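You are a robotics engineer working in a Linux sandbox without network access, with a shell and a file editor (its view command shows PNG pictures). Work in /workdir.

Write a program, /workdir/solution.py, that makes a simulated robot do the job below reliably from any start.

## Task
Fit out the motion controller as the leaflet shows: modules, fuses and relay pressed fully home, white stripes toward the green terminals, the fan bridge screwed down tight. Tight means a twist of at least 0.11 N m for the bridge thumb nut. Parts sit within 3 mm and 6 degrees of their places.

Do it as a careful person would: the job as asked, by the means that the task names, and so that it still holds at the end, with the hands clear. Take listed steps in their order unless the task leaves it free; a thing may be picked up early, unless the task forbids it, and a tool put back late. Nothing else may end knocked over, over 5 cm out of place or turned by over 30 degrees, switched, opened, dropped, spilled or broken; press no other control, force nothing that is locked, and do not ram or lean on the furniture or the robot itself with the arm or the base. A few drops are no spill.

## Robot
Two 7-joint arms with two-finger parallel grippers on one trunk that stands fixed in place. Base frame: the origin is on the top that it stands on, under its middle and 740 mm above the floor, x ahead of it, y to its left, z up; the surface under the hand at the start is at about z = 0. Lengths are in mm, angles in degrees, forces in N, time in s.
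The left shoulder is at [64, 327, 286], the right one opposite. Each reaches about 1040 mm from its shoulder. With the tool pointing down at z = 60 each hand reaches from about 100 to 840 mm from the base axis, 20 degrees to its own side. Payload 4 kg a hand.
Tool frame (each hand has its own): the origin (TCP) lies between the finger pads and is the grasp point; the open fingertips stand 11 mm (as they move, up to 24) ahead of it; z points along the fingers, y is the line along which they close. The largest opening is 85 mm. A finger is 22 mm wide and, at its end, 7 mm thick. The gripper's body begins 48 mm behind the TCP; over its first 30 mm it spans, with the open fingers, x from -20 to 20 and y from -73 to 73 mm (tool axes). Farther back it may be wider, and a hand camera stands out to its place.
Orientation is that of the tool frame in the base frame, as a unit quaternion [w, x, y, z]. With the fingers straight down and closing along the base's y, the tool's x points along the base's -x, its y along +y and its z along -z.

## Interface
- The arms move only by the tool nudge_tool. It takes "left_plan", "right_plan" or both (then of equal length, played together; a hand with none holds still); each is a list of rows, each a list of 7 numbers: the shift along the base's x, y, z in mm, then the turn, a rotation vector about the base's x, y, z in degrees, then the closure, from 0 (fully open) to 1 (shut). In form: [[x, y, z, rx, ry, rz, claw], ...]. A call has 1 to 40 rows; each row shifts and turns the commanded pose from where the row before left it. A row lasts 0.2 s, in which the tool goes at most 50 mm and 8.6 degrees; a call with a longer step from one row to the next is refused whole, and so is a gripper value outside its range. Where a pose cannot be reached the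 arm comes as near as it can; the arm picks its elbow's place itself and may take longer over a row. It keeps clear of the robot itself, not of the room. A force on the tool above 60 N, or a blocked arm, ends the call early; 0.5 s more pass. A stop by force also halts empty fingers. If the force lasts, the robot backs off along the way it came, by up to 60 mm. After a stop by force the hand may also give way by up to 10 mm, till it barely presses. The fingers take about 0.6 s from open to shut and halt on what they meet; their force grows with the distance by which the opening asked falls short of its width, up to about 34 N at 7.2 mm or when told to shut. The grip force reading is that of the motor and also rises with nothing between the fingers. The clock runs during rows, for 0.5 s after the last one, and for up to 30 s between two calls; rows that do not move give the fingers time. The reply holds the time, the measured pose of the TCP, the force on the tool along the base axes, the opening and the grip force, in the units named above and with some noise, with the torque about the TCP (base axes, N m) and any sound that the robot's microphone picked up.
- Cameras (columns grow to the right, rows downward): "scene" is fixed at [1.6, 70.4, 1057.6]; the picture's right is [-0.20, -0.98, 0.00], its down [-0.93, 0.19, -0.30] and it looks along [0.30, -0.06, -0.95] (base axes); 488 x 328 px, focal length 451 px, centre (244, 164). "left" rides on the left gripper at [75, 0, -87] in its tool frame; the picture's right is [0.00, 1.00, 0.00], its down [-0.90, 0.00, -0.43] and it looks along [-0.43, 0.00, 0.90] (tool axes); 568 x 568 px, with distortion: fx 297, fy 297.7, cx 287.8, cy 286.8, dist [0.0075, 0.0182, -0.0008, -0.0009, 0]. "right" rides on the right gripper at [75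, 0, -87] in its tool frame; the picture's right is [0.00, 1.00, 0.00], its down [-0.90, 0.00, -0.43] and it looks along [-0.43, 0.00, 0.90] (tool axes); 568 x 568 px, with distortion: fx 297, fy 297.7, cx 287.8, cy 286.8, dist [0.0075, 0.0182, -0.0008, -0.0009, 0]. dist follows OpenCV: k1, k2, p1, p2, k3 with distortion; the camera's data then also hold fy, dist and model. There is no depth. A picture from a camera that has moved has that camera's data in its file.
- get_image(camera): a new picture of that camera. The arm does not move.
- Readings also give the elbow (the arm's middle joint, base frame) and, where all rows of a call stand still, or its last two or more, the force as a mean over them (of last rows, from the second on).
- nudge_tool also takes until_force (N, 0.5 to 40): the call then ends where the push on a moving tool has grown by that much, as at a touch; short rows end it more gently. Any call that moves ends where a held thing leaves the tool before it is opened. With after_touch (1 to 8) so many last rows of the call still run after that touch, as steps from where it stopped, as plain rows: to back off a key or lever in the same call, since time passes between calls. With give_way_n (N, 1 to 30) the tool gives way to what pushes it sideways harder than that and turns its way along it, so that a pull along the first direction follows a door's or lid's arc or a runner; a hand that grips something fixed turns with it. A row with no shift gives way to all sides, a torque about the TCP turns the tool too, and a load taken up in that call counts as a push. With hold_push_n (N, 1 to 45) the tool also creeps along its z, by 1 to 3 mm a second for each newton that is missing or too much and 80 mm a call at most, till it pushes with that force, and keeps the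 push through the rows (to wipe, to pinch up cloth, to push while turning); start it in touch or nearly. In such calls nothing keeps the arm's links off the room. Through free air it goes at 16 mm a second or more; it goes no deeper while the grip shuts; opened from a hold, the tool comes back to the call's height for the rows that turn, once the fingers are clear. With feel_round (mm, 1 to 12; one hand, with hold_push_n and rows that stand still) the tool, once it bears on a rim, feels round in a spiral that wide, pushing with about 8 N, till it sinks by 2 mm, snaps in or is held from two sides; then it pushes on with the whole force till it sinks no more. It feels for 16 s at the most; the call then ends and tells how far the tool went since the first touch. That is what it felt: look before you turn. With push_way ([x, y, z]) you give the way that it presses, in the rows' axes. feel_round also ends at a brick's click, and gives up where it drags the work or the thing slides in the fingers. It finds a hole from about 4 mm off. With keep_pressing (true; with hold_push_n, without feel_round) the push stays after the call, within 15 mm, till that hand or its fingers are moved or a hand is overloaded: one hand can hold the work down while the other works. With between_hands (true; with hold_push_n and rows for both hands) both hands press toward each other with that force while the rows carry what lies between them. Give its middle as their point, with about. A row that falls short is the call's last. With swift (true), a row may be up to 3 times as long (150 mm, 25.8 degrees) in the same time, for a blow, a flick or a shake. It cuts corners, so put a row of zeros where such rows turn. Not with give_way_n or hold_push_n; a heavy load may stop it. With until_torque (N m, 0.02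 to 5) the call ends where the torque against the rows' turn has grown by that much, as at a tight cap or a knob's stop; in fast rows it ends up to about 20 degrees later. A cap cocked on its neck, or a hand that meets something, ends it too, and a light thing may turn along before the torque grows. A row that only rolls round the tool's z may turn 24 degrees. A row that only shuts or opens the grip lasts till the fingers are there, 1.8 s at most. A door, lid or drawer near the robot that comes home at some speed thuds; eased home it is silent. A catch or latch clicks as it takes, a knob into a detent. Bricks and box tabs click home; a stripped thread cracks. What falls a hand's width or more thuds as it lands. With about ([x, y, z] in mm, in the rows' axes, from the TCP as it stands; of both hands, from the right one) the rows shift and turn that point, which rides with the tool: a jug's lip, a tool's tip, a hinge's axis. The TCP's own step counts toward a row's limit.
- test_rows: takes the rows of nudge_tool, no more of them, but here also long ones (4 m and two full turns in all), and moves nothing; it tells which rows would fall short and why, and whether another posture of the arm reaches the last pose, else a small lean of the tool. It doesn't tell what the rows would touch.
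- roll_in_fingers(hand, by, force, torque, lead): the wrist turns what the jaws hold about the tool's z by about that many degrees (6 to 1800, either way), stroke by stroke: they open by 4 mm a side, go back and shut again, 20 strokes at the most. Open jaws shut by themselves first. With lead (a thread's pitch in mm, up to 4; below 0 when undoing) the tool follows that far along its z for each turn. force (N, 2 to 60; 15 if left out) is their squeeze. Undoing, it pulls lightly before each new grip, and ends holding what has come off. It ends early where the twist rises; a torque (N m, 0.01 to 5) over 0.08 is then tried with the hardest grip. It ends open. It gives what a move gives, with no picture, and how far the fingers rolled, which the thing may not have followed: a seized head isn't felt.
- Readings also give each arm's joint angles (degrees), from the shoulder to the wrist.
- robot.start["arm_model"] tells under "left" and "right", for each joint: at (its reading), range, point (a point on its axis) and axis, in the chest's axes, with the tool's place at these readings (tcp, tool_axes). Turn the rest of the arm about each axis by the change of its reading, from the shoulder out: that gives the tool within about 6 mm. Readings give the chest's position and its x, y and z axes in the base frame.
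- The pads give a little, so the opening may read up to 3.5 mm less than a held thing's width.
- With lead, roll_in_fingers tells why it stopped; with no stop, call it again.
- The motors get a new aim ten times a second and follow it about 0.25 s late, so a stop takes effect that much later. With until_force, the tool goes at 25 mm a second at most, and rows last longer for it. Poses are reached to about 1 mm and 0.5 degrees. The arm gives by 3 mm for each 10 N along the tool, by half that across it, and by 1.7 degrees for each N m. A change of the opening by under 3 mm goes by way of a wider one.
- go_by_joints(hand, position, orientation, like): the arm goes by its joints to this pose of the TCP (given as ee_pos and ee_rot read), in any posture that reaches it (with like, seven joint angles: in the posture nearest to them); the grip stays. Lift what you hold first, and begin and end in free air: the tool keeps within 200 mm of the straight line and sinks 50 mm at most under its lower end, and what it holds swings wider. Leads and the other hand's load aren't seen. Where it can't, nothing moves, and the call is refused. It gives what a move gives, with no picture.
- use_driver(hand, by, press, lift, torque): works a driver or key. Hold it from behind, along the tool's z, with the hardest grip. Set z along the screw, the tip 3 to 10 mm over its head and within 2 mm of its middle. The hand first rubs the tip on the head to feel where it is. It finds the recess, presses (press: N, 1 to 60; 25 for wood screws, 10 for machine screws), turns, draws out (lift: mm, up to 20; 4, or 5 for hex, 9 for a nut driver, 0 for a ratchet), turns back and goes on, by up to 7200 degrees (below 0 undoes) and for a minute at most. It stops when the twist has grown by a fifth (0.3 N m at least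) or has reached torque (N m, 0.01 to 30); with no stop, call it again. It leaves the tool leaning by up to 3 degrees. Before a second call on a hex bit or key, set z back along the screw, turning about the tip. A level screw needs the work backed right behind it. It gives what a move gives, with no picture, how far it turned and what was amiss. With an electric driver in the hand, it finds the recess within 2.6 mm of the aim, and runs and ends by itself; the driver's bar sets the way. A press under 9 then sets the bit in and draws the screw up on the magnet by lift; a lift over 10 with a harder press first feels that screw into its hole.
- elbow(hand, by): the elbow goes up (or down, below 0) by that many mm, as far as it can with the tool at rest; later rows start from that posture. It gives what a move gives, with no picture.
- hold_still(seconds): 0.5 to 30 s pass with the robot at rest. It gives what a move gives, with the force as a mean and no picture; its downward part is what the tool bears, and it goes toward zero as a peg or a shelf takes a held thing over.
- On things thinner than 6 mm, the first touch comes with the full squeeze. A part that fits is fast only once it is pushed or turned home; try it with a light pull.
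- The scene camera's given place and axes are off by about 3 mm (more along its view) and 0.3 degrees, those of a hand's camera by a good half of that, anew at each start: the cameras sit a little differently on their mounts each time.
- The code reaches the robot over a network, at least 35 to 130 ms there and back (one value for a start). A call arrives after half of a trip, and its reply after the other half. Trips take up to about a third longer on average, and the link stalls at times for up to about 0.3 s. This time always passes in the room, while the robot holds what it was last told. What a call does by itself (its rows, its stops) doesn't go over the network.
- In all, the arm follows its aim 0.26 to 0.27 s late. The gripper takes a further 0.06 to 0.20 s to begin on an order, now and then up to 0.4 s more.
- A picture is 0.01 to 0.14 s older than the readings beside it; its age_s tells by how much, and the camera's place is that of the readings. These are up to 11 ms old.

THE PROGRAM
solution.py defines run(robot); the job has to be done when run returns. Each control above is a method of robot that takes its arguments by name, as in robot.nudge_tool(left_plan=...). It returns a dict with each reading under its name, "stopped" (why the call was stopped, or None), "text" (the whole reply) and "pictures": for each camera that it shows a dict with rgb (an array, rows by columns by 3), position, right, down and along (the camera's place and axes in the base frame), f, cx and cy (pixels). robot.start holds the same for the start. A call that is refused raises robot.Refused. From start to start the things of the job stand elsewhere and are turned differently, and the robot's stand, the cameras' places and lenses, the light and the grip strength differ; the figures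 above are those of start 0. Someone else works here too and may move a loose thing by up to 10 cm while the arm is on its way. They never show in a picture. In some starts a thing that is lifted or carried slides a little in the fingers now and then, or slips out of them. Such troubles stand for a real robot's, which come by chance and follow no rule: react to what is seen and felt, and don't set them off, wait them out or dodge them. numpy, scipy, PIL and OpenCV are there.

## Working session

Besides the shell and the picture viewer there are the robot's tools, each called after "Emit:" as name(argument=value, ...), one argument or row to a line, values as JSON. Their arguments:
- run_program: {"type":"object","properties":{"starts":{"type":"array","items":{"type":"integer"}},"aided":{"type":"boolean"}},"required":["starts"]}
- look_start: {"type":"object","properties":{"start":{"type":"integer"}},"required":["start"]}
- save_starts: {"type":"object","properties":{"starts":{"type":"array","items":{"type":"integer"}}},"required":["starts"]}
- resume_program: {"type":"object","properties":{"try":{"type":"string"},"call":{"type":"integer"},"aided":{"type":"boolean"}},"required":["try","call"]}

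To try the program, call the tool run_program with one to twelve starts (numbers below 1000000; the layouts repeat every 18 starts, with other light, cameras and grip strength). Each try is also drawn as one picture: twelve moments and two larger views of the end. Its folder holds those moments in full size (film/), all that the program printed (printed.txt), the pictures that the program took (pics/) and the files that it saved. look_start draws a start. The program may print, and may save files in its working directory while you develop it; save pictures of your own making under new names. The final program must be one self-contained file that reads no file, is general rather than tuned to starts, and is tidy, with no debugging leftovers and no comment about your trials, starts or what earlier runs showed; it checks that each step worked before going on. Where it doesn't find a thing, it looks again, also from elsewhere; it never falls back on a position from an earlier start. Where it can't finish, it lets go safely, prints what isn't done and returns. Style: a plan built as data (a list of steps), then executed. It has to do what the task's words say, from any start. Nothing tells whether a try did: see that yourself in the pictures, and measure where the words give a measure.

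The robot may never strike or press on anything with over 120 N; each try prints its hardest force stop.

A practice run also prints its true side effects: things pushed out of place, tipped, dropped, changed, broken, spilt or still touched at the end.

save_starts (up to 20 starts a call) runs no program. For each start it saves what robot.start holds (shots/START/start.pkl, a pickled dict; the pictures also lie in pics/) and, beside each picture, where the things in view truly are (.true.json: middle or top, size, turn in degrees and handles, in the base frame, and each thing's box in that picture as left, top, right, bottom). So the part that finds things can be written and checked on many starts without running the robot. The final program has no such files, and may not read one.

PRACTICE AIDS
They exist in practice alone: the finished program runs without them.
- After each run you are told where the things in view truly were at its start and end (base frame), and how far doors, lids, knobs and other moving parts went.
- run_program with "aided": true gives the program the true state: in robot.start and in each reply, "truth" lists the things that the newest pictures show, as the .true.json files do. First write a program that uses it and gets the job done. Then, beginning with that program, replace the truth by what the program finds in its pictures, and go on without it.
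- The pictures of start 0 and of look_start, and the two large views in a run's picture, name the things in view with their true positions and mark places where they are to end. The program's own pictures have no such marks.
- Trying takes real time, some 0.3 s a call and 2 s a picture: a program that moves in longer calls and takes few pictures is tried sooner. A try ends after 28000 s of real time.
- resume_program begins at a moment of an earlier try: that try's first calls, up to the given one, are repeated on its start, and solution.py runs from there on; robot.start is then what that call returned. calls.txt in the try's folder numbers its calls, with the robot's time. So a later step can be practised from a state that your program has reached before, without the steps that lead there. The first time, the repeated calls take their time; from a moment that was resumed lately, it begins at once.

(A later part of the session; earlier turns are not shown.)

```bash
cd /workdir && cat src/d_vision.py src/e_finding.py
```

```text
# ---------------------------------------------------------------- pictures

MOUNT = pose((75, 0, -87), np.c_[Y, unit(np.array([-0.9026, 0, -0.4305])), unit(np.array([-0.4305, 0, 0.9026]))])


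class Camera:
    """A hand's camera: its lens, its place on the tool, its colour cast and its blur."""

    def __init__(self, picture):
        self.focal, self.middle = np.array([picture["f"], picture.get("fy", picture["f"])]), np.array([picture["cx"], picture["cy"]])
        self.distortion = np.array(picture.get("dist", np.zeros(5)), float)
        self.size = picture["rgb"].shape[:2]
        matrix = np.array([[self.focal[0], 0, self.middle[0]], [0, self.focal[1], self.middle[1]], [0, 0, 1]])
        grid = np.indices(self.size)[::-1].reshape(2, -1).T.astype(np.float32)
        flat = cv2.undistortPoints(grid[:, None], matrix, self.distortion).reshape(*self.size, 2)
        self.rays = np.dstack([flat, np.ones(self.size, np.float32)])
        self.mount, self.gain, self.blur = MOUNT.copy(), np.full(3, 1 / 255), 0.8

    def balance(self, pictures):
        """Sets the gain so that the commonest colour, the table's, comes out as WOOD."""
        pixels = np.vstack([rgb[:self.size[0] // 2:4, ::4].reshape(-1, 3) for rgb in pictures]) + 1.0
        pixels = pixels[(pixels[:, 0] > 1.1 * pixels[:, 2]) & (pixels[:, 0] > pixels[:, 1]) & (pixels[:, 1] > 40)]
        pixels = pixels[pixels[:, 1] > np.percentile(pixels[:, 1], 40)]
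        self.gain = WOOD / np.median(pixels, 0)

    def project(self, points):
        flat = points[..., :2] / np.maximum(points[..., 2:], 1)
        x, y = np.clip(flat[..., 0], -2, 2), np.clip(flat[..., 1], -2, 2)
        k1, k2, p1, p2, k3 = self.distortion.tolist()
        r2 = np.minimum(x * x + y * y, 2)
        radial = 1 + r2 * (k1 + r2 * (k2 + r2 * k3))
        bend = np.stack([2 * p1 * x * y + p2 * (r2 + 2 * x * x), p1 * (r2 + 2 * y * y) + 2 * p2 * x * y], -1)
        return (flat * radial[..., None] + bend) * self.focal.astype(flat.dtype) + self.middle.astype(flat.dtype)


class View:
    """A picture with the pose of the tool that took it, and the nearness of whatever blocks the sight in it."""

    def __init__(self, camera, rgb, tool):
        self.camera, self.rgb, self.tool, self.whole = camera, rgb, tool, (0, 0, *camera.size[::-1])
        self.hidden = np.zeros(camera.size, np.float16)

    def behind(self, blockers):
        """The same view with these (shape, pose) blocking the sight as well."""
        view = copy.copy(self)
        view.hidden = self.hidden.copy()
        for shape, T in blockers:
            window = self.window(carry(T, shape.corners), 2, 1)
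            if window:
                nearness = cv2.dilate(self.draw(shape, T, window, 1)[1], np.ones((3, 3), np.uint8))
                np.maximum(cut(view.hidden, window), nearness, out=cut(view.hidden, window))
        return view

    @property
    def eye(self):
        return self.tool @ self.camera.mount

    def project(self, points):
        return self.camera.project(carry(inv(self.eye), points))

    def sees(self, points, border=0):
        points = carry(inv(self.eye), points)
        pixels = np.rint(self.camera.project(points)).astype(int)
        inside = np.clip(pixels, border, np.array(self.camera.size[::-1]) - 1 - border)
        free = self.hidden[inside[..., 1], inside[..., 0]] * points[..., 2] < 1
        return (inside == pixels).all(-1) & (points[..., 2] > 20) & free

    def window(self, points, margin, nearest=20):
        """Left, top, right and bottom of the part of the picture round the points, or None."""
        pixels = self.project(points)
        low = np.maximum(np.floor(pixels.min(0)) - margin, 0).astype(int)
        high = np.minimum(np.ceil(pixels.max(0)) + margin + 1, self.camera.size[::-1]).astype(int)
        ahead = carry(inv(self.eye), points)[:, 2].min() > nearest
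        return (*low, *high) if ahead and np.all(high - low > margin + 4) else None

    def crop(self, window):
        return (cut(self.rgb, window) * self.camera.gain).astype(np.float32)

    def draw(self, shape, T, window, fine):
        """Faces of a shape, drawn so many times finer than the pixels, and their nearness at the pixels."""
        local = inv(T) @ self.eye
        points = carry(inv(local), shape.corners)
        size = ((window[3] - window[1]) * fine, (window[2] - window[0]) * fine)
        if points[:, 2].min() < 1:
            return np.zeros(size, np.uint16), np.zeros((size[0] // fine, size[1] // fine), np.float32)
        faces = shape.draw(local[:3, 3], (self.camera.project(points) - window[:2] + 0.5) * fine - 0.5, size)
        rays = cut(self.camera.rays, window) @ local[:3, :3].T
        return faces, shape.nearness(local[:3, 3], rays, faces[fine // 2::fine, fine // 2::fine])


def cut(image, window):
    return image[window[1]:window[3], window[0]:window[2]]


def smooth(image, sigma):
    return cv2.GaussianBlur(image, (0, 0), sigma).reshape(image.shape) if sigma > 0.05 else image


def fill_in(image, known):
    """The image with its unknown pixels filled from the known ones round them."""
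    both = np.dstack([image * known[..., None], known]).astype(np.float32)
    both = smooth(both, 1.2) + 1e-2 * smooth(both, 3) + 1e-4 * cv2.blur(both, (31, 31)) + 1e-7 * both.mean((0, 1))
    return both[..., :3] / (both[..., 3:] + 1e-12)


class Sketch:
    """A shape drawn over a picture, its faces coloured as the picture has them."""

    def __init__(self, view, shape, T, soften=0.5, window=None):
        sigma = np.hypot(view.camera.blur, soften)
        self.view, self.shape, self.T = view, shape, T
        self.window = window or view.window(carry(T, shape.corners), int(3 * sigma) + 4)
        if self.window is None:
            return
        rows, cols = self.window[3] - self.window[1], self.window[2] - self.window[0]
        fine = 4 if rows * cols < 12000 else 2
        faces, nearness = view.draw(shape, T, self.window, fine)
        shades = np.append(0, shape.shades + 1)[faces]
        count = len(shape.paints) + 1
        pixel = (np.arange(rows * fine) // fine * cols)[:, None] + np.arange(cols * fine) // fine
        cover = np.bincount((pixel * count + shades).ravel(), minlength=rows * cols * count).reshape(rows, cols, count)
        used = np.flatnonzero(cover[..., 1:].any((0, 1)))
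        if not len(used):
            self.window = None
            return
        self.cover, self.paints = smooth(cover[..., used + 1].astype(np.float32) / fine ** 2, sigma), shape.paints[used]
        self.inside = self.cover.sum(2)
        reach = np.ones((2 * int(1.5 * sigma) + 3,) * 2, np.uint8)
        self.nearness = np.where(nearness > 0, cv2.dilate(nearness, np.ones((3, 3), np.uint8)), cv2.dilate(nearness, reach))
        behind = np.where(self.nearness > 0, self.nearness, nearness.max())
        self.free = (cut(view.hidden, self.window) < behind).astype(np.float32)
        if not self.free.all():
            self.free = cv2.erode(self.free, np.ones((2 * int(sigma) + 1,) * 2, np.uint8))
        self.image = smooth(view.crop(self.window), soften)

    def colour(self, behind=None, strict=False):
        """Colours the faces; strict keeps them to their paints. Returns how each pixel differs."""
        if behind is None:
            behind = fill_in(self.image, (self.inside < 0.03) * self.free)
        rest = (1 - self.inside)[..., None] * behind
        A = (self.cover * self.free[..., None]).reshape(-1, len(self.paints))
        paints = PAINT_COLOURS[self.paints]
        colours = np.linalg.solve(A.T @ A + 0.3 * np.eye(len(paints)), A.T @ (self.image - rest).reshape(-1, 3) + 0.25 * paints)
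        if strict:
            light = np.clip(np.sum(colours * paints, 1) / np.sum(paints ** 2, 1), 0.35, 1.7)
            light = np.maximum(light, np.where(self.paints == PAINT_NAMES.index("white"), 0.55, 0))[:, None]
            colours = light * paints + np.clip(colours - light * paints, -0.04, 0.04)
        self.colours = colours
        self.drawn = (self.cover @ colours.astype(np.float32) + rest).astype(np.float32)
        return self.image - self.drawn

    def equations(self, about, strict=False):
        """Normal equations for a small shift (mm) and turn (degrees) of the shape about a point."""
        error = self.colour(strict=strict)
        use = (self.nearness > 0) & (self.free > 0)
        if use.sum() < 20:
            return np.zeros((6, 6)), np.zeros(6)
        noise = max(np.median(np.sum(error[use] ** 2, 1)), 0.02 ** 2)
        slope = [cv2.Sobel(self.drawn, -1, *d, ksize=3, scale=f / 8) for d, f in zip(((1, 0), (0, 1)), self.view.camera.focal)]
        use &= (np.abs(slope[0]) + np.abs(slope[1])) @ np.ones(3, np.float32) > 0.5
        slope = [part[use] for part in slope]
        rays, near, eye, error = cut(self.view.camera.rays, self.window)[use], self.nearness[use][:, None], self.view.eye, error[use]
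        arm = carry(eye, rays / near) - about
        J = 0
        for axis in (0, 1):
            push = (eye[:3, axis] - rays[:, axis:axis + 1] * eye[:3, 2]) * near
            J = J - slope[axis][:, :, None] * np.c_[push, np.cross(arm, push) * np.radians(1)][:, None]
        weight = 1 / (noise + np.sum(error ** 2, 1) / 3) / 30
        weighted = (J * weight[:, None, None]).reshape(-1, 6)
        return weighted.T @ J.reshape(-1, 6), weighted.T @ error.ravel()


def nudged(T, about, step):
    return shift(*step[:3]) @ turned_about(T, about, step[3:])


def offset_from(T, reference, about):
    """The shift and turn about a point that take the reference to T."""
    change = T @ inv(reference)
    return np.r_[carry(change, about) - about, rotvec(change[:3, :3])]


LOOSE = (10, 10, 10, 20, 20, 20)
LEVEL = (10, 10, 10, 0.001, 0.001, 20)
FLAT = (10, 10, 0.001, 0.001, 0.001, 20)


def refine(views, shapes, T, spread=LOOSE, frame=np.eye(4), softens=(2, 2, 1.2, 1.2, 0.6, 0.6, 0.6), strict=False):
    """Fits the shapes' common pose to the views. Spread is the doubt about T along and about the frame's axes."""
    start, axes = T, np.kron(np.eye(2), frame[:3, :3])
    prior = axes @ np.diag(np.asarray(spread, float) ** -2) @ axes.T
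    centre = np.mean([shape.centre for shape in shapes], 0)
    for soften in softens:
        about = carry(T, centre)
        H, g = prior.copy(), -prior @ offset_from(T, start, carry(start, centre))
        for view, shape in itertools.product(views, shapes):
            sketch = Sketch(view, shape, T, soften)
            if sketch.window:
                more = sketch.equations(about, strict)
                H, g = H + more[0], g + more[1]
        step = np.linalg.solve(H, g)
        T = nudged(T, about, 1.2 * step / max(1, np.linalg.norm(step / (3, 3, 3, 10, 10, 10))))
    return T


def skew(v):
    return np.cross(np.eye(3), v)


def calibration_step(views, cameras, shapes, T, soften):
    """The small shifts and turns of the board, and of each camera on its mount, that fit the views better."""
    spread = np.r_[(20, 20, 0.3, 0.01, 0.01, 20), np.tile((2, 2, 2, 0.4, 0.4, 0.4), len(cameras))]
    about, H = T[:3, 3], np.diag(spread ** -2.0)
    g = -H @ np.concatenate([(0, 0, T[2, 3], 0, 0, 0), *[offset_from(camera.mount, MOUNT, MOUNT[:3, 3]) for camera in cameras]])
    for view in views:
        link, axes, k = np.zeros((6, len(spread))), view.tool[:3, :3], 6 + 6 * cameras.index(view.camera)
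        link[:, :6] = np.eye(6)
        link[:, k:k + 6] = -np.block([[axes, -np.radians(1) * skew(about - view.eye[:3, 3]) @ axes], [np.zeros((3, 3)), axes]])
        A, b = np.zeros((6, 6)), np.zeros(6)
        for sketch in (Sketch(view, shape, T, soften) for shape in shapes):
            if sketch.window:
                more = sketch.equations(about)
                A, b = A + more[0], b + more[1]
        doubt = np.linalg.inv(np.eye(6) + A @ np.diag(np.square((0.1, 0.1, 0.1, 0.04, 0.04, 0.04))))
        H, g = H + link.T @ doubt @ A @ link, g + link.T @ doubt @ b
    return np.linalg.solve(H, g).reshape(-1, 6)


def calibrate(views, shapes, T):
    """Fits the board's pose on the table together with the mounts of the cameras that took the views."""
    cameras = list(dict.fromkeys(view.camera for view in views))
    for soften, momentum in ((3.5, 0.65), (2, 0.45), (1.2, 0.2), (0.6, 0.2)):
        steps = 0
        for _ in range(25):
            steps = momentum * steps + 1.3 * calibration_step(views, cameras, shapes, T, soften)
            T = nudged(T, T[:3, 3], steps[0] * (1, 1, 1, 0, 0, 1))
            for camera, step in zip(cameras, steps[1:]):
                camera.mount = nudged(camera.mount, camera.mount[:3, 3], step)
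            if np.abs(steps * (1, 1, 1, 3, 3, 3)).max() < 0.06 + 0.04 * soften:
                break
    return T


def judge_blur(views, shapes, T):
    """Sets each camera's blur to the one with which the shapes match best."""
    for camera in dict.fromkeys(view.camera for view in views):
        errors = {}
        for camera.blur in (0.4, 0.7, 1.0, 1.4, 1.9):
            sketches = [Sketch(view, shape, T, window=view.window(carry(T, shape.corners), 8))
                        for view in views if view.camera is camera for shape in shapes]
            errors[camera.blur] = sum(np.sum(np.abs(s.colour(strict=True)).sum(2) * s.free) for s in sketches if s.window)
        camera.blur = min(errors, key=errors.get)


# ---------------------------------------------------------------- finding things by their colours

GROUND = {"wood": 1.0, "shadow": 0.3, "black": 0.01, "white": 0.01, "green": 0.003}
GRID_STEP = 3.0
GRID = np.stack(np.meshgrid(np.arange(30, 700, GRID_STEP), np.arange(-780, 780, GRID_STEP), [0], indexing="ij"), -1)[:, :, 0]


def cell_of(point):
    return tuple(np.clip(np.rint((point - GRID[0, 0])[:2] / GRID_STEP).astype(int), 0, np.subtract(GRID.shape[:2], 1)))


def tones(rgb):
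    """Warmth beside a neutral grey, magenta and brightness of colours."""
    red, green, blue = np.moveaxis(np.log(rgb + np.float32(0.02)), -1, 0)
    return (red - blue) / 2 - 0.12, (red + blue) / 2 - green, np.log(rgb.mean(-1) + 0.02)


def likeness(tone, paint):
    """The density of a paint's colours at the given tones."""
    colour, *spreads = PAINTS[paint]
    usual = [float(value) for value in tones(np.array(colour))]
    warm, magenta, bright = (a - b for a, b in zip(tone, usual))
    along = unit(np.array([usual[0] + 0.02, usual[1]])).tolist()
    offsets = warm * along[0] + magenta * along[1], magenta * along[0] - warm * along[1], bright
    return (1 + sum((a / b) ** 2 for a, b in zip(offsets, spreads)) / 9) ** -6 / float(15 * np.prod(spreads))


class Evidence:
    """For a window of a picture: how much better each paint explains a pixel than the table and the known things do."""

    def __init__(self, view, window, paints, known, coarse=1):
        self.view, self.window, self.coarse = view, window, coarse
        self.nearness = cut(view.hidden, window).astype(np.float32)
        labels = np.full(self.nearness.shape, -1)
        for shape, T in known:
< truncated lines 292-341 >
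...vidence.maps, np.ones(evidence.maps.shape[:2], np.float32)])
        for k, level in enumerate(levels):
            points = np.float32(carry(inv(view.eye), GRID + level * Z))
            ahead = np.abs(points[..., :2]).max(2) < points[..., 2]
            rows, cols, seen = evidence.cells(points[ahead])
            sums[k][ahead] += maps[rows, cols] * (seen * 300 ** 2 / np.sum(points[ahead] ** 2, 1))[:, None]
    return dict(zip(paints, np.moveaxis(np.maximum(sums[..., :-1] / (sums[..., -1:] + 0.2), 0).max(0), 2, 0)))


def morph(mask, operation, size):
    return cv2.morphologyEx(mask.astype(np.uint8), operation, np.ones((2 * int(size / GRID_STEP / 2) + 1,) * 2, np.uint8)) > 0


def footprint(shape, T, margin):
    outline = cv2.convexHull(np.int32((carry(T, shape.corners) - GRID[0, 0])[:, 1::-1] / GRID_STEP + 0.5))
    return morph(cv2.fillConvexPoly(np.zeros(GRID.shape[:2], np.uint8), outline, 1), cv2.MORPH_DILATE, 2 * margin)


class Table:
    """What the views tell of the table: where it is bare, where parts may lie, and how high the other things on it are."""

    def __init__(self, views):
        seen, bare, wood = np.zeros((3, *GRID.shape[:2]), bool)
        for view in views:
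            sees = view.sees(GRID, 2)
            cols, rows = np.rint(view.project(GRID[sees])).astype(int).T
            tone = tones(smooth(view.crop(view.whole), 1.5)[rows, cols])
            like = {paint: likeness(tone, paint) for paint in ("wood", "shadow", "white", "grey")}
            seen |= sees
            bare[sees] |= like["wood"] + like["shadow"] > 1 + like["white"] + like["grey"]
            wood[sees] |= like["wood"] > 2 * like["shadow"] + 10
        outline = cv2.convexHull(np.argwhere(morph(wood, cv2.MORPH_OPEN, 40))[:, ::-1].astype(np.int32))
        self.top = (cv2.fillConvexPoly(np.zeros(seen.shape, np.uint8), outline, 1) > 0) & seen
        self.covered, self.seen = ~morph(bare, cv2.MORPH_OPEN, 15), seen

    def explain(self, shape, T):
        self.covered &= ~footprint(shape, T, 8)

    @property
    def bulky(self):
        return morph(self.covered, cv2.MORPH_OPEN, 66)

    def heights(self):
        """Bulky things are taken for leaflets that slope up away from the robot, the others to be as high as a hand is wide."""
        heights, bulky = np.zeros(GRID.shape[:2], np.float32), self.bulky
        for row in range(1, len(heights)):
            heights[row] = np.clip(heights[row - 1] + 1.8 * GRID_STEP, 12, 280) * bulky[row]
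        others = morph(self.covered & ~morph(bulky, cv2.MORPH_DILATE, 12) & self.seen, cv2.MORPH_OPEN, 22)
        return np.maximum(heights, 100 * morph(others, cv2.MORPH_DILATE, 40))


def peaks(field, kind, count):
    """The places on the table where a thing of that size would cover most of the field."""
    sigma = min(kind.shape.radius / 3.5, 30) / GRID_STEP
    field = smooth(np.ascontiguousarray(field), sigma)
    if not kind.flat:
        field = field - 0.8 * smooth(field, 3 * sigma)
    tops = np.argwhere((field == cv2.dilate(field, np.ones((2 * int(2 * sigma) + 1,) * 2, np.uint8))) & (field > 0.08))
    return [GRID[tuple(top)] for top in sorted(tops, key=lambda top: -field[tuple(top)])[:count]]


@dataclass(eq=False)
class Match:
    """A pose of a kind, with the mean evidence of its colours and the area (mm² per view) over which they are seen."""

    kind: Kind
    pose: np.ndarray
    quality: float
    area: float

    @property
    def score(self):
        return self.quality * self.area

    @property
    def centre(self):
        return carry(self.pose, self.kind.shape.centre)


def evidence_round(views, kind, place, known, limit=4):
    """The evidence round a place in the views that show it best."""
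    reach = kind.shape.radius * 1.25 + 14
    ball = place + reach * sphere(40) * (1, 1, min(1, 35 / reach))
    worth = {view: np.mean(view.sees(place + 0.6 * (ball - place))) / np.linalg.norm(view.eye[:3, 3] - place) for view in views}
    best = [view for view in sorted(views, key=worth.get, reverse=True)[:limit] if worth[view] > 0.4 * max(worth.values())]
    near = [(shape, T) for shape, T in known if np.linalg.norm(carry(T, shape.centre) - place) < shape.radius + reach + 40]
    windows = [(view, view.window(ball, 3) or (view.whole if kind.flat else None)) for view in best]
    return [Evidence(view, window, np.unique(kind.shape.paints), near, 1 if reach < 60 else 2) for view, window in windows if window]


def judge(evidences, kind, T):
    score, area = sum(evidence.score(kind, T[None, :3, :3], carry(T, [kind.shape.centre])) for evidence in evidences)[:, 0]
    stray = np.median([evidence.stray(kind, T) for evidence in evidences])
    quality = score / (area + 10) - 2.5 * stray
    return Match(kind, T, quality, area / len(evidences))


def search(evidences, kind, place, floor, tries, keep):
    """Climbs from many random poses near a place to the few different ones with the most evidence."""
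    shape, random = kind.shape, np.random.default_rng(0)
    rests = random.choice([np.eye(4)] + kind.rests, tries)[:, :3, :3]
    axes = Rotation.from_rotvec(random.uniform(-np.pi, np.pi, (tries, 1)) * Z).as_matrix() @ rests
    if shape.radius < 50:
        axes[:tries // 4] = Rotation.random(tries // 4, random_state=0).as_matrix()
    hull = shape.corners[ConvexHull(shape.corners).vertices] - shape.centre
    centres = place + random.normal(0, shape.radius / 7, (tries, 3))
    centres[:, 2] = floor * random.integers(2, size=tries) - np.min(axes[:, 2] @ hull.T, 1)
    centres[::3, 2] = centres[::3, 2] if kind.flat else np.maximum(centres[::3, 2], place[2])
    scores = sum(evidence.score(kind, axes, centres)[0] for evidence in evidences)
    for stage, stride in enumerate((1, 0.8, 0.6, 0.4, 0.25, 0.15, 0.08)):
        for _ in range(2 + 2 * stage):
            steps = random.normal(0, stride, (len(axes), 6)) * ([1.5 + shape.radius / 10] * 3 + [0.25 - shape.radius / 1000] * 3)
            steps *= (1, 1, 0, 0, 0, 1) if kind.flat else random.random(steps.shape) < 0.55
            new_axes, new_centres = Rotation.from_rotvec(steps[:, 3:]).as_matrix() @ axes, centres + steps[:, :3]
            new_centres[:, 2] = np.maximum(new_centres[:, 2], -np.min(new_axes[:, 2] @ hull.T, 1))
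            new_scores = sum(evidence.score(kind, new_axes, new_centres)[0] for evidence in evidences)
            better = new_scores > scores
            axes[better], centres[better], scores[better] = new_axes[better], new_centres[better], new_scores[better]
        order = np.argsort(-scores)
        axes, centres, scores = axes[order], centres[order], scores[order]
        repeats = np.tril(turns_between(kind, axes, axes) < 25, -1).sum(1)
        order = np.sort(np.argsort(np.arange(len(axes)) + len(axes) * 0.15 * repeats)[:max(len(axes) // 2, 16)])
        axes, centres, scores = axes[order], centres[order], scores[order]
    fresh = ~np.tril(turns_between(kind, axes, axes) < 25, -1).any(1)
    return [pose(centre - R @ shape.centre, R) for R, centre in zip(axes[fresh][:keep], centres[fresh])]


def turns_between(kind, first, second):
    """The angles between two sets of axes, but for turns in which the kind looks alike."""
    if kind.symmetry == ROUND:
        cosines = first[:, :, 2] @ second[:, :, 2].T
    else:
        twins = [(second @ T[:3, :3]).reshape(-1, 9) for T in kind.twins(np.eye(4))]
        cosines = (np.max([first.reshape(-1, 9) @ twin.T for twin in twins], 0) - 1) / 2
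    return np.degrees(np.arccos(np.clip(cosines, -1, 1)))


def taken(place, known):
    """Whether the middle of a known part is there."""
    return any(shape.radius < 50 and np.linalg.norm(carry(T, shape.centre) - place) < 7 for shape, T in known)


def find(views, wanted, known, chance):
    """The best matches that don't overlap, for a list of kinds in which a kind may come more than once."""
    fields, matches, found = paint_maps(views, list({kind.paint for kind in wanted}), known), [], []
    for kind in dict.fromkeys(wanted):
        rivals = sum(other.paint in (kind.paint, {"blue": "navy", "navy": "blue"}.get(kind.paint)) for other in wanted)
        for place in peaks(fields[kind.paint] * chance, kind, rivals + 2):
            evidences = evidence_round(views, kind, place + 12 * Z, known)
            if evidences:
                matches.append(judge(evidences, kind, search(evidences, kind, place, 8, 160, 1)[0]))
    for match in sorted(matches, key=lambda match: -match.score * chance[cell_of(match.centre)]):
        apart = all(np.linalg.norm((match.centre - other.centre)[:2]) > 0.7 * min(match.kind.shape.radius, other.kind.shape.radius)
                    for other in found)
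        lacking = sum(other.kind is match.kind for other in found) < wanted.count(match.kind)
        if apart and lacking and not taken(match.centre, known) and match.quality * chance[cell_of(match.centre)] > 0.25:
            found.append(match)
    return found


def mismatches(views, shape, poses):
    """How badly each of the poses explains the views, as a share of the least."""
    errors = np.zeros(len(poses))
    for view in views:
        window = view.window(np.vstack([carry(T, shape.corners) for T in poses]), 7)
        sketches = [Sketch(view, shape, T, 0.5, window) for T in poses] if window else []
        if sketches and all(sketch.window for sketch in sketches):
            inside, free = np.max([sketch.inside for sketch in sketches], 0), np.min([sketch.free for sketch in sketches], 0)
            behind = fill_in(sketches[0].image, (inside < 0.03) * free)
            sizes = [np.sum(sketch.colour(behind, strict=True) ** 2, 2) for sketch in sketches]
            errors += [np.sum(np.log1p(size / 0.06 ** 2) * free * (inside >= 0.03)) for size in sizes]
    return (errors + 1) / (errors.min() + 1)


def agreement(views, shape, T):
    """How well the edges of the drawn shape agree with those in the views, from 0 to 1."""
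    sums = np.zeros(3)
    for sketch in (Sketch(view, shape, T, 0.8) for view in views):
        if sketch.window:
            sketch.colour(strict=True)
            mask = (sketch.free * (sketch.inside > 0.05))[..., None]
            seen, drawn = (np.dstack(np.gradient(np.sqrt(np.abs(image)), axis=(0, 1))) * mask for image in (sketch.image, sketch.drawn))
            sums += np.sum(seen * drawn), np.sum(seen ** 2), np.sum(drawn ** 2)
    return sums[0] / (np.sqrt(sums[1] * sums[2]) + 1e-3)


def present(evidences, kind, T):
    """Whether the thing is seen at that pose: by its colours or, where it gleams or mirrors, by its edges."""
    quality = judge(evidences, kind, T).quality
    return quality > 0.9 or agreement([evidence.view for evidence in evidences], kind.shape, T) > 0.7 - 0.15 * quality


def facing(views, kind, T):
    """Of the turns that leave the body's outline as it is, the one whose stripe, print and blades agree with the views."""
    poses = [T @ turn(Z, degrees) for degrees in range(0, 360 // kind.symmetry, 180)]
    if kind.shape is RELAY:
        poses = [T @ turned_about(np.eye(4), RELAY_CUBE, way) for way in Rotation.create_group("O").as_rotvec(degrees=True)]
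        poses = [other for other in poses if abs(carry(other, RELAY.corners)[:, 2].min() - carry(T, RELAY.corners)[:, 2].min()) < 1.5]
    return poses[np.argmin(mismatches(views, kind.shape, poses))]


def locate_flat(views, kind, T, known):
    """The exact pose of a tray or the board, from a rough one."""
    views = [evidence.view.behind(known) for evidence in evidence_round(views, kind, carry(T, kind.shape.centre), [], 4)]
    T = refine(views, [kind.shape], kind.settled(T, 0), FLAT, softens=(6, 5, 5, 4, 4, 3, 3, 2))
    return refine(views, [kind.shape], facing(views, kind, T), FLAT, softens=(2, 1.5, 1, 0.6))


def locate(views, kind, believed, known, ground, floor):
    """The exact pose of a part near the believed one, or None. It rests on the ground, unless it clearly leans or stands higher."""
    shape, small, place = kind.shape, kind.shape.radius < 50, carry(believed, kind.shape.centre)
    for _ in range(3):
        evidences = evidence_round(views, kind, place, known, 3)
        if not evidences:
            return None
        guesses = [judge(evidences, kind, T) for T in search(evidences, kind, place, float(ground.under(place)), 600, 6 if small else 1)]
        best = max(guesses, key=lambda guess: guess.score)
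        moved, place = np.linalg.norm(best.centre - place), best.centre
        if moved < 5 or best.quality < 0:
            break
    views = [evidence.view for evidence in evidences]
    worth, ring, tried = max(best.score, best.area, 1), sphere(60) * (1, 1, 0), []
    uneven = np.ptp(ground.under(best.centre + (shape.radius + 4) * ring)) > 1

    def consider(T, spread, doubt):
        for other, other_spread, _ in tried:
            alike = turns_between(kind, T[None, :3, :3], other[None, :3, :3]) < 15
            near = np.abs(carry(T, shape.centre) - carry(other, shape.centre)) < (3, 3, 2 if spread is FLAT else 4)
            if alike and near.all() and other_spread is spread:
                return
        tried.append((refine(views, [shape], T, spread, softens=(1.5, 1.2, 1, 0.8, 0.6, 0.6), strict=True), spread, doubt))

    consider(kind.settled(believed, carry(believed, shape.corners)[:, 2].min()), LEVEL, 0.06 if uneven else 0.2)
    flips = [kind.flipped(best.pose, axis) for axis in (X, Y) if small]
    for T in [guess.pose for guess in guesses if guess.score >= best.score - 0.45 * worth] + flips + [believed]:
        for level in np.unique(ground.under(carry(T, shape.centre) + 3 * ring)) if small else []:
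            consider(kind.settled(T, level), FLAT, 0)
        if uneven or T is best.pose:
            consider(kind.settled(T, carry(T, shape.corners)[:, 2].min()), LEVEL, 0.06 if uneven else 0.2)
            consider(T, LOOSE, 0.12 if uneven else 0.32)
    poses, spreads, doubts = zip(*tried)
    scores = np.array([judge(evidences, kind, T).score for T in poses])
    sunk = np.array([max(-floor.clearance(carry(T, shape.corners)) - 1.2, 0) for T in poses])
    winner = np.argmin(mismatches(views, shape, poses) - 0.5 * scores / worth + doubts + np.minimum(0.5 * sunk, 0.7))
    T = refine(views, [shape], poses[winner], spreads[winner], softens=(2, 1.5, 1, 0.8), strict=True)
    T = refine(views, [shape], facing(views, kind, T), spreads[winner], softens=(0.8, 0.6, 0.5, 0.5))
    return kind.plain(T) if present(evidences, kind, T) and not taken(carry(T, shape.centre), known) else None


def bar_colour(views, bar, T):
    """Whether the bar printed beside a driver's socket is red or purple."""
    sketches = [sketch for sketch in (Sketch(view, bar, T) for view in views) if sketch.window]
    total = np.zeros(3)
    for sketch in sketches:
        sketch.colour()
        total += (sketch.cover * sketch.free[..., None]).sum((0, 1)) * (sketch.paints == PAINT_NAMES.index("purple")) @ sketch.colours
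    return "red" if total[0] > 1.7 * total[2] else "purple"
```

```bash
cd /workdir && sed -n 28,90p src/e_finding.py; cat src/f_world.py src/g_routes.py
```

```text
class Evidence:
    """For a window of a picture: how much better each paint explains a pixel than the table and the known things do."""

    def __init__(self, view, window, paints, known, coarse=1):
        self.view, self.window, self.coarse = view, window, coarse
        self.nearness = cut(view.hidden, window).astype(np.float32)
        labels = np.full(self.nearness.shape, -1)
        for shape, T in known:
            own = view.window(carry(T, shape.corners), 1) or (0, 0, 0, 0)
            own = (*np.maximum(own[:2], window[:2]), *np.minimum(own[2:], window[2:]))
            if own[0] < own[2] and own[1] < own[3]:
                faces, nearness = view.draw(shape, T, own, 1)
                part = np.subtract(own, window[:2] * 2)
                front = nearness > cut(self.nearness, part)
                cut(self.nearness, part)[front] = nearness[front]
                cut(labels, part)[front] = shape.paints[shape.shades[faces[front] - 1]]
        labels, self.nearness = labels[::coarse, ::coarse], self.nearness[::coarse, ::coarse]
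        self.tone = tones(smooth(view.crop(window), 0.4 * coarse)[::coarse, ::coarse])
        ground = 0.002 + sum(share * likeness(self.tone, paint) for paint, share in GROUND.items())
        for paint in np.unique(labels[labels >= 0]):
            near = cv2.dilate((labels == paint).astype(np.uint8), np.ones((5, 5) if coarse == 1 else (3, 3), np.uint8))
            ground = ground + near * likeness(self.tone, PAINT_NAMES[paint])
        self.slots = np.zeros(len(PAINTS), int)
        self.slots[paints] = np.arange(len(paints))
        self.maps = np.dstack([np.log(np.minimum(likeness(self.tone, PAINT_NAMES[paint]) / ground + 0.1, 15)) for paint in paints])
        self.labelled = labels >= 0

    def cells(self, points):
        """Row and column for points in the camera's frame, and whether they are in plain sight."""
        pixels = np.rint((self.view.camera.project(points) - np.float32(self.window[:2])) / self.coarse).astype(int)
        cols, rows = np.clip(pixels[..., 0], 0, self.maps.shape[1] - 1), np.clip(pixels[..., 1], 0, self.maps.shape[0] - 1)
        inside = (cols == pixels[..., 0]) & (rows == pixels[..., 1]) & (points[..., 2] > 20)
        return rows, cols, inside & (self.nearness[rows, cols] * (points[..., 2] - 5) < 1)

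    def score(self, kind, axes, centres):
        """For each pose (axes and centre): the evidence summed over the area seen, and that area."""
        eye = self.view.eye
        sights = np.einsum("pji,pj->pi", axes, eye[:3, 3] - centres)
        points, paints, areas = (column[np.argmax(sights @ kind.SIGHTS.T, 1)] for column in kind.looks)
        points = points @ np.float32(axes.transpose(0, 2, 1) @ eye[:3, :3]) + np.float32(carry(inv(eye), centres))[:, None]
        rows, cols, seen = self.cells(points)
        return np.array([np.mean(self.maps[rows, cols, self.slots[paints]] * seen, 1), seen.mean(1)]) * areas

    def stray(self, kind, T):
        """The area of the kind's own paint round the shape, as a share of the shape's area."""
        faces = self.view.draw(kind.shape, T, self.window, 1)[0][::self.coarse, ::self.coarse]
        distance = cv2.distanceTransform((faces == 0).astype(np.uint8), cv2.DIST_L2, 3)
        ring = (distance > 1.5) & (distance < 3 + 0.4 * np.sqrt(np.sum(faces > 0)))
        return np.sum(self.maps[..., self.slots[PAINT_NAMES.index(kind.paint)]][ring] > 1) / (np.sum(faces > 0) + 10)


def paint_maps(views, paints, known):
    """For each paint, the mean evidence over the table's grid at the height where the views agree best."""
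    levels = (5, 14, 24)
    sums = np.zeros((len(levels), *GRID.shape[:2], len(paints) + 1), np.float32)
    for view in views:
        evidence = Evidence(view, view.whole, [PAINT_NAMES.index(paint) for paint in paints], known, 2)
        maps = np.dstack([evidence.maps, np.ones(evidence.maps.shape[:2], np.float32)])
        for k, level in enumerate(levels):
            points = np.float32(carry(inv(view.eye), GRID + level * Z))
            ahead = np.abs(points[..., :2]).max(2) < points[..., 2]


# ---------------------------------------------------------------- what stands where

WALL_X = 680
ROBOT_BODY = Shape(block("black", 110, 90, 0, 1100, (5, 0)), *[disc("black", 130, 0, 420, (60, y)) for y in (-330, 330)])


@dataclass(eq=False)
class Thing:
    kind: Kind
    pose: np.ndarray
    driven: bool = False  # felt or heard to go home
    fitted: bool = False  # seen to be home as well
    fetched: bool = False  # last put down only to get it into the open
    mishaps: int = 0  # since it was last put down as planned
    misses: list = field(default_factory=list)  # (hand, tool pose) at the ends of legs that came to nothing

    @property
    def centre(self):
        return carry(self.pose, self.kind.shape.centre)


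class World:
    """The things that have been found, and the table under them."""

    def __init__(self, table=None):
        self.things, self.table = [], table

    @property
    def board(self):
        return self.things[0] if self.things else None

    @property
    def loose(self):
        return [thing for thing in self.things if not thing.kind.flat and not thing.fitted]

    def shapes(self, but=None):
        return [(thing.kind.shape, thing.pose) for thing in self.things if thing is not but]

    def blockers(self, but):
        """What may stand between a camera and that thing."""
        return [(thing.kind.shape, thing.pose) for thing in self.things if not (thing is but or thing.kind.flat)] + self.on_board()[:1]

    def beside(self, thing):
        return [other for other in self.loose if other is not thing and other.kind.shape.radius < 50
                and np.linalg.norm(other.centre - thing.centre) < 55]

    def take_in(self, views, names):
        """Adds those of the named things that the views show and that aren't known yet."""
        known = [thing.kind.name for thing in self.things]
        wanted = [KINDS[name] for name in dict.fromkeys(names) for _ in range(names.count(name) - known.count(name))]
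        for match in find(views, wanted, self.shapes(), self.chance()) if wanted else []:
            kind, T = match.kind, match.pose
            if kind.flat:
                T = locate_flat(views, kind, T, [(thing.kind.shape, thing.pose) for thing in self.loose])
            elif kind.shape.radius > 50:
                best = [evidence.view for evidence in evidence_round(views, kind, match.centre, [], 3)]
                T = refine(best, [kind.shape], T, softens=(6, 5, 5, 4, 4, 3, 3, 2, 1))
            self.add(Thing(kind, T))

    def add(self, thing):
        self.things.append(thing)
        self.table.explain(thing.kind.shape, thing.pose)

    def on_board(self):
        return [(STUDS, self.board.pose)] + [(thing.kind.shape, thing.pose) for thing in self.things if thing.fitted]

    def over_board(self):
        parts = [thing for thing in self.things if not thing.kind.flat]
        return [part for part in parts if np.all(np.abs(carry(inv(self.board.pose), part.centre)[:2]) < BOARD.high[:2])]

    def move_board(self, T):
        change = T @ inv(self.board.pose)
        for thing in self.things:
            thing.pose = change @ thing.pose if thing.fitted else thing.pose
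        self.board.pose = T

    def chance(self):
        """How likely each place on the table is to hold something that belongs to the job."""
        if self.board is None:
            return self.table.top * (GRID[..., 0] < 500)
        near = np.clip((750 - np.linalg.norm(GRID - self.board.centre, axis=2)) / 300, 0.05, 1)
        return near * self.table.top * np.where(self.table.bulky, 0 if self.furnished else 0.25, 1)

    @property
    def furnished(self):
        return sum(thing.kind.flat for thing in self.things) == 3

    def ground(self, below=np.inf):
        """What parts may lie on, as far as it ends below that height."""
        relief = Relief()
        for thing in self.things:
            if thing.kind.flat or (thing.fitted and np.isinf(below)):
                relief.add(thing.kind.shape, thing.pose, below)
        return relief

    def relief(self, but=None):
        relief = Relief()
        if self.table:
            step = int(GRID_STEP)
            heights = self.table.heights().repeat(step, 0).repeat(step, 1)
            row, col = (GRID[0, 0, :2] - Relief.CORNER).astype(int) - 1
            relief.heights[row:row + heights.shape[0], col:col + heights.shape[1]] = heights
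        relief.heights[WALL_X - Relief.CORNER[0]:] = 2000
        for shape, T in [(ROBOT_BODY, np.eye(4))] + self.shapes(but) + (self.on_board() if self.board else []):
            relief.add(shape, T)
        return relief

    def free_spots(self, thing, count=6):
        """Bare places with room round them where the thing may be put down, the handiest first."""
        bare = self.table.top & ~morph(self.table.covered, cv2.MORPH_OPEN, 12) & (self.relief(thing).grown(2).under(GRID) == 0)
        room = cv2.distanceTransform(np.pad(bare, 1).astype(np.uint8), cv2.DIST_L2, 5)[1:-1, 1:-1] * GRID_STEP
        way = np.linalg.norm(GRID - thing.centre, axis=2) + np.linalg.norm(GRID - self.board.centre, axis=2)
        worth = np.minimum(room, 100) - 0.06 * way - 0.25 * np.maximum(np.abs(GRID[..., 0] - 350) - 70, 0)
        worth[room < thing.kind.shape.radius + 16] = -np.inf
        spots = []
        while len(spots) < count and np.isfinite(worth.max()):
            spots.append(GRID[np.unravel_index(worth.argmax(), worth.shape)])
            worth[np.linalg.norm(GRID - spots[-1], axis=2) < 70] = -np.inf
        return spots


# ---------------------------------------------------------------- grasps, and routes from where a part lies to its seat

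PAD_HALF_WIDTH, STEEPEST = 11, 68
HOVER, LIFT, RETREAT = 90, 40, 65  # heights of the hand: for a last look, with a part, and after letting go


def surface(shape, step=0.8):
    """Points on the four-cornered faces of a shape, with their normals and the areas that they stand for."""
    points, normals, areas = [], [], []
    for face, normal in zip(shape.faces, shape.normals):
        if len(face) == 4:
            sides = shape.corners[face[[1, 3]]] - shape.corners[face[0]]
            lengths = np.linalg.norm(sides, axis=1)
            shares = np.array(list(itertools.product(*[(np.arange(n) + 0.5) / n for n in np.ceil(lengths / step)])))
            points += list(shape.corners[face[0]] + shares @ sides)
            normals += [normal] * len(shares)
            areas += [lengths.prod() / len(shares)] * len(shares)
    return np.array(points), np.array(normals), np.array(areas)


class Grasps:
    """Ways to pinch a kind of thing, the best first: tool poses in its frame. Those of a family have the same axes."""

    def __init__(self, kind, from_above):
        shape, rows = kind.shape, []
        points, normals, areas = surface(shape)
        lines = [(turn(Z, 90), 0)] + [(turn(Z, 0), 3)] * (kind.symmetry != ROUND) + [(turn(X, 90), 10)] * (kind.tips is None)
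        for family, ((line, extra), lean) in enumerate(itertools.product(lines, (0,) if from_above else range(0, 360, 10))):
            axes = (line @ turn(Y, lean) @ DOWN)[:3, :3]
            faces = np.abs(normals @ axes[:, 1]) > 0.3
            across, aside, deep = ((points[faces] - shape.centre) @ axes).T
            depths = np.arange(deep.min() + 3, min(deep.max() + 2, deep.min() + 30))
            depths = np.array([shape.centre[2] - kind.tips]) if from_above else depths
            for offset in (0,) if from_above else range(-15, 16, 3):
                margins = np.minimum(PAD_HALF_WIDTH - np.abs(across - offset), depths[:, None] - deep)
                halves = np.max(np.abs(aside) * (margins > -1.2), 1)
                patches = np.minimum(*[((margins > 0.5) & (side * aside > halves[:, None] - 0.35)) @ areas[faces] for side in (-1, 1)])
                for depth, half, patch in zip(depths, halves, patches):
                    span = 2 * (half if from_above else np.abs(aside).max())
                    if patch > 3.5 and span < FULL_OPENING - 8:
                        tool = pose(shape.centre, axes) @ shift(offset, 0, depth - tip_reach(2 * half))
                        cost = extra + 70 / np.sqrt(patch) + 0.02 * offset ** 2
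                        rows += [(cost, 2 * family + k, tool * (sign, sign, 1, 1), 2 * half, span) for k, sign in enumerate((1, -1))]
        rows.sort(key=lambda row: row[0])
        self.costs, self.families, self.tools, self.widths, self.spans = (np.array(column) for column in zip(*rows))
        self.reaches = np.array([tip_reach(width) for width in self.widths])

    def fingertips(self, chosen, play):
        """Points on what the ends of the fingers sweep as they close from that far off the part, in the tool frame."""
        across, out, back = np.array([(x, y, z) for x in np.linspace(-1, 1, 7) for y in np.linspace(0, 1, 4)
                                      for z in (0, 6, 12) if z == 0 or abs(x) == 1]).T
        inner, outer = self.widths[chosen, None] / 2, self.spans[chosen, None] / 2 + play + 7.5
        finger = np.broadcast_arrays(across * PAD_HALF_WIDTH, inner + out * (outer - inner), self.reaches[chosen, None] - back)
        return np.concatenate([np.stack(finger, 2) * (1, side, 1) for side in (-1, 1)], 1)


grasps_for = cache(Grasps)


def raised(T, height):
    """A tool pose taken up by so much, square to the line along which the fingers close."""
    return shift(*height * unit(Z - T[:3, 1] * T[2, 1])) @ T


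@dataclass(eq=False)
class Leg:
    """One hand carries a part from its start to a target."""

    cost: float
    hand: "Hand"
    start: np.ndarray
    target: np.ndarray
    grasp: np.ndarray  # the tool's pose in the part's frame
    widths: tuple  # the least and the most that the fingers may read when they hold it
    opening: float
    last: bool = False  # the target is the part's seat
    routed: bool = True  # the way on from the target is known

    @cached_property
    def courses(self):
        """(Cost, tool poses) from over the start on: gliding to the target either way round or, at a price, not at all."""
        pick, place = self.start @ self.grasp, self.target @ self.grasp
        lines = [arc(raised(pick, LIFT), raised(place, LIFT), long_way) for long_way in (False, True)]
        ahead = [(0.05 * len(line), [*every(8, line), place]) for line in lines] + [(120, [])]
        return [(cost, [raised(pick, HOVER), pick, *poses]) for cost, poses in ahead]

    @cached_property
    def whole_cost(self):
        return self.cost + 0.5 * min(cost + self.hand.strain(course) for cost, course in self.courses)


def best_legs(legs, count):
    """The cheapest legs, with the way from start to target counted in."""
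    legs = sorted((leg for leg in legs if np.isfinite(leg.cost)), key=lambda leg: leg.cost)
    return sorted(legs[:2 * count + 2], key=lambda leg: leg.whole_cost)[:count]


class Router:
    """Plans how a part gets to its seat: at once, or by way of being put down in handier poses."""

    def __init__(self, world, hands, thing, seat):
        self.hands, self.thing, self.kind, self.seat = hands, thing, thing.kind, seat
        self.relief, self.spots, self.strains = world.relief(thing), world.free_spots(thing), {}
        self.room = self.play = None

    def first_leg(self, numbers_of_stops):
        """Tries routes with wide margins first, then with narrow ones; failing these, only gets the part into the open."""
        for routed, margin in itertools.product((True, False), (2, 1)):
            self.room, self.play = Room(self.relief, margin), 2 * margin
            if routed:
                legs = (self.route(self.thing.pose, stops) for stops in numbers_of_stops if self.seat_in_reach())
                leg = next(filter(None, legs), None)
            else:
                leg = self.fetch()
            if leg:
                return leg
        return None

    def seat_in_reach(self):
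        grasps = grasps_for(self.kind, self.kind.tips is not None)
        return any(np.isfinite(self.costs(grasps, T, 2, np.isfinite(grasps.costs))).any() for T in self.kind.twins(self.seat))

    def pinches(self):
        """The best (cost, tool pose, width) with which the fingers get round the part from above, however it then turns."""
        T, pinches = self.thing.pose, []
        points, middle = carry(T, self.kind.shape.corners), carry(T, self.kind.balance_point)
        low, high = points[:, 2].min(), points[:, 2].max()
        levels = np.arange(low + 0.8, high - 2, max(1, (high - low) / 5))
        for yaw, lean, offset, level in itertools.product(range(0, 360, 15), (0, -15, 15), (0, -5, 5, -10, 10), levels):
            frame = shift(*middle[:2], level) @ turn(Z, yaw) @ turn(Y, lean) @ DOWN
            sides = carry(inv(frame), points)[:, 1]
            width = np.ptp(sides)
            tool = frame @ shift(offset, sides.min() + width / 2, -tip_reach(width))
            if width < FULL_OPENING - 10 and np.isfinite(self.room.cost(tool, width)):
                cost = self.room.cost(tool, width + 2 * self.play) + abs(offset) + 0.15 * abs(lean) + width + 2 * level
                pinches += [(cost, tool, width)] * bool(np.isfinite(cost))
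        return sorted(pinches, key=lambda pinch: pinch[0])[:80]

    def fetch(self):
        """A leg to a free spot. A part that lies on its side in the open already is let go aslant, to tip over."""
        T, tumble = self.thing.pose, self.thing.fetched and angle(self.thing.pose[:3, 2], Z) > 10
        legs = [Leg(cost + self.strain(hand, tool), hand, T, T, inv(T) @ tool, (1, width + 2.5), width + 2 * self.play, routed=False)
                for cost, tool, width in self.pinches() for hand in self.hands]
        spots = [spot + 10 * tumble * Z for spot in self.spots if np.linalg.norm(spot - self.thing.centre) > 50]
        for leg in sorted((leg for leg in legs if np.isfinite(leg.cost)), key=lambda leg: leg.cost)[:10]:
            across, ends = np.cross((T @ leg.grasp)[:3, 1], Z), []
            for spot, yaw, slant in itertools.product(spots, (0, 45, -45, 90, -90), (40, -40) if tumble else (0,)):
                target = self.kind.stood(turn(Z, yaw) @ turn(across, slant) @ T, spot)
                cost = self.room.cost(target @ leg.grasp, leg.opening) + self.strain(leg.hand, target @ leg.grasp)
                ends += [replace(leg, target=target, cost=cost + len(ends) + angle(target[:3, 2], Z))] * bool(cost < 50)
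            if ends:
                return best_legs(ends, 1)[0]
        return None

    def route(self, T, stops):
        """The first leg, with the cost of all, of a route with so many stops on the table."""
        grasps = grasps_for(self.kind, stops == 0 and self.kind.tips is not None)
        starts = self.kind.twins(T)
        picks = np.array([self.costs(grasps, start, 0.4, np.ones(len(grasps.costs), bool)) for start in starts])
        cheapest = picks.min(0) + grasps.costs

        def legs_to(target, extra=0):
            costs = cheapest + self.costs(grasps, target, 0.4 if stops else 2, np.isfinite(cheapest).any(0)) + extra
            return [Leg(costs[h, k], self.hands[h], starts[picks[:, h, k].argmin()], target, grasps.tools[k],
                        (max(grasps.widths[k] - 4.5, 0.7), grasps.widths[k] + 2.5), grasps.spans[k] + 2 * self.play, stops == 0)
                    for h, k in enumerate(costs.argmin(1))]

        if np.isinf(cheapest).all():
            return None
        if stops == 0:
            legs = [leg for target in self.kind.twins(self.seat) for leg in legs_to(target)]
        else:
            legs = self.legs_with_stop(legs_to, stops)
        return next(iter(best_legs(legs, 1)), None)

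    def legs_with_stop(self, legs_to, stops):
        legs, fair = [], 80 * (stops + 1)
        for spot in self.spots:
            places = [shift(*spot) @ turn(Z, yaw) for yaw in range(0, 360, 30)]
            rests = {leg: place @ rest for rest, release, extra in self.releases(stops) for place in places
                     for leg in legs_to(place @ release, extra)}
            for leg in best_legs(rests, 10 if stops == 1 else 2):
                onward = self.route(rests[leg], stops - 1)
                if onward:
                    legs.append(replace(leg, cost=leg.cost + onward.whole_cost))
            if any(leg.whole_cost < fair for leg in best_legs(legs, 1)):
                break
            fair += 15
        return legs

    def releases(self, stops):
        """Rests from which the seat may be reached in time, poses from which the part drops into them, and their cost."""
        for rest in self.kind.rests:
            tilt, steadiness = angle(rest[:3, 2], Z), self.kind.steadiness(rest)
            if rest is self.kind.rests[0] or (steadiness > 10 and tilt < 118 * (stops - 1)):
                yield rest, rest, 100 / steadiness
                for axis in (X, -X, Y, -Y) if tilt < 1 and steadiness > 25 else ():
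                    yield rest, self.kind.stood(turn(axis, 12) @ rest, np.zeros(3)), 15

    def costs(self, grasps, T, margin, among):
        """For each hand and grasp, the cost of holding the part at that pose; infinite where it can't be done."""
        costs = np.full((len(self.hands), len(among)), np.inf)
        chosen = np.flatnonzero(among & (grasps.tools[:, :3, 2] @ T[2, :3] < -np.cos(np.radians(STEEPEST))))
        tools = T @ grasps.tools[chosen]
        tips = grasps.fingertips(chosen, self.play) @ tools[:, :3, :3].transpose(0, 2, 1) + tools[:, None, :3, 3]
        chosen = chosen[self.room.tight.clearance(tips) > margin] if len(chosen) else chosen
        for family in np.unique(grasps.families[chosen]):
            members = chosen[grasps.families[chosen] == family]
            tool = T @ grasps.tools[members[0]]
            cost = self.room.cost(tool, grasps.spans[members[0]] + 2 * self.play) + 0.15 * angle(tool[:3, 2], -Z)
            if np.isfinite(cost):
                costs[:, members] = [[cost + self.strain(hand, tool)] for hand in self.hands]
        return costs

    def strain(self, hand, tool):
        key = hand.name, np.rint(tool[:3] * (10, 10, 10, 0.1)).astype(int).tobytes()
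        if key not in self.strains:
            missed = sum(other is hand and np.all(np.less(gap(tool, T), (15, 15))) for other, T in self.thing.misses)
            self.strains[key] = hand.strain([raised(tool, RETREAT), tool]) + 25 * missed + 3 * hand.parked
        return self.strains[key]
```

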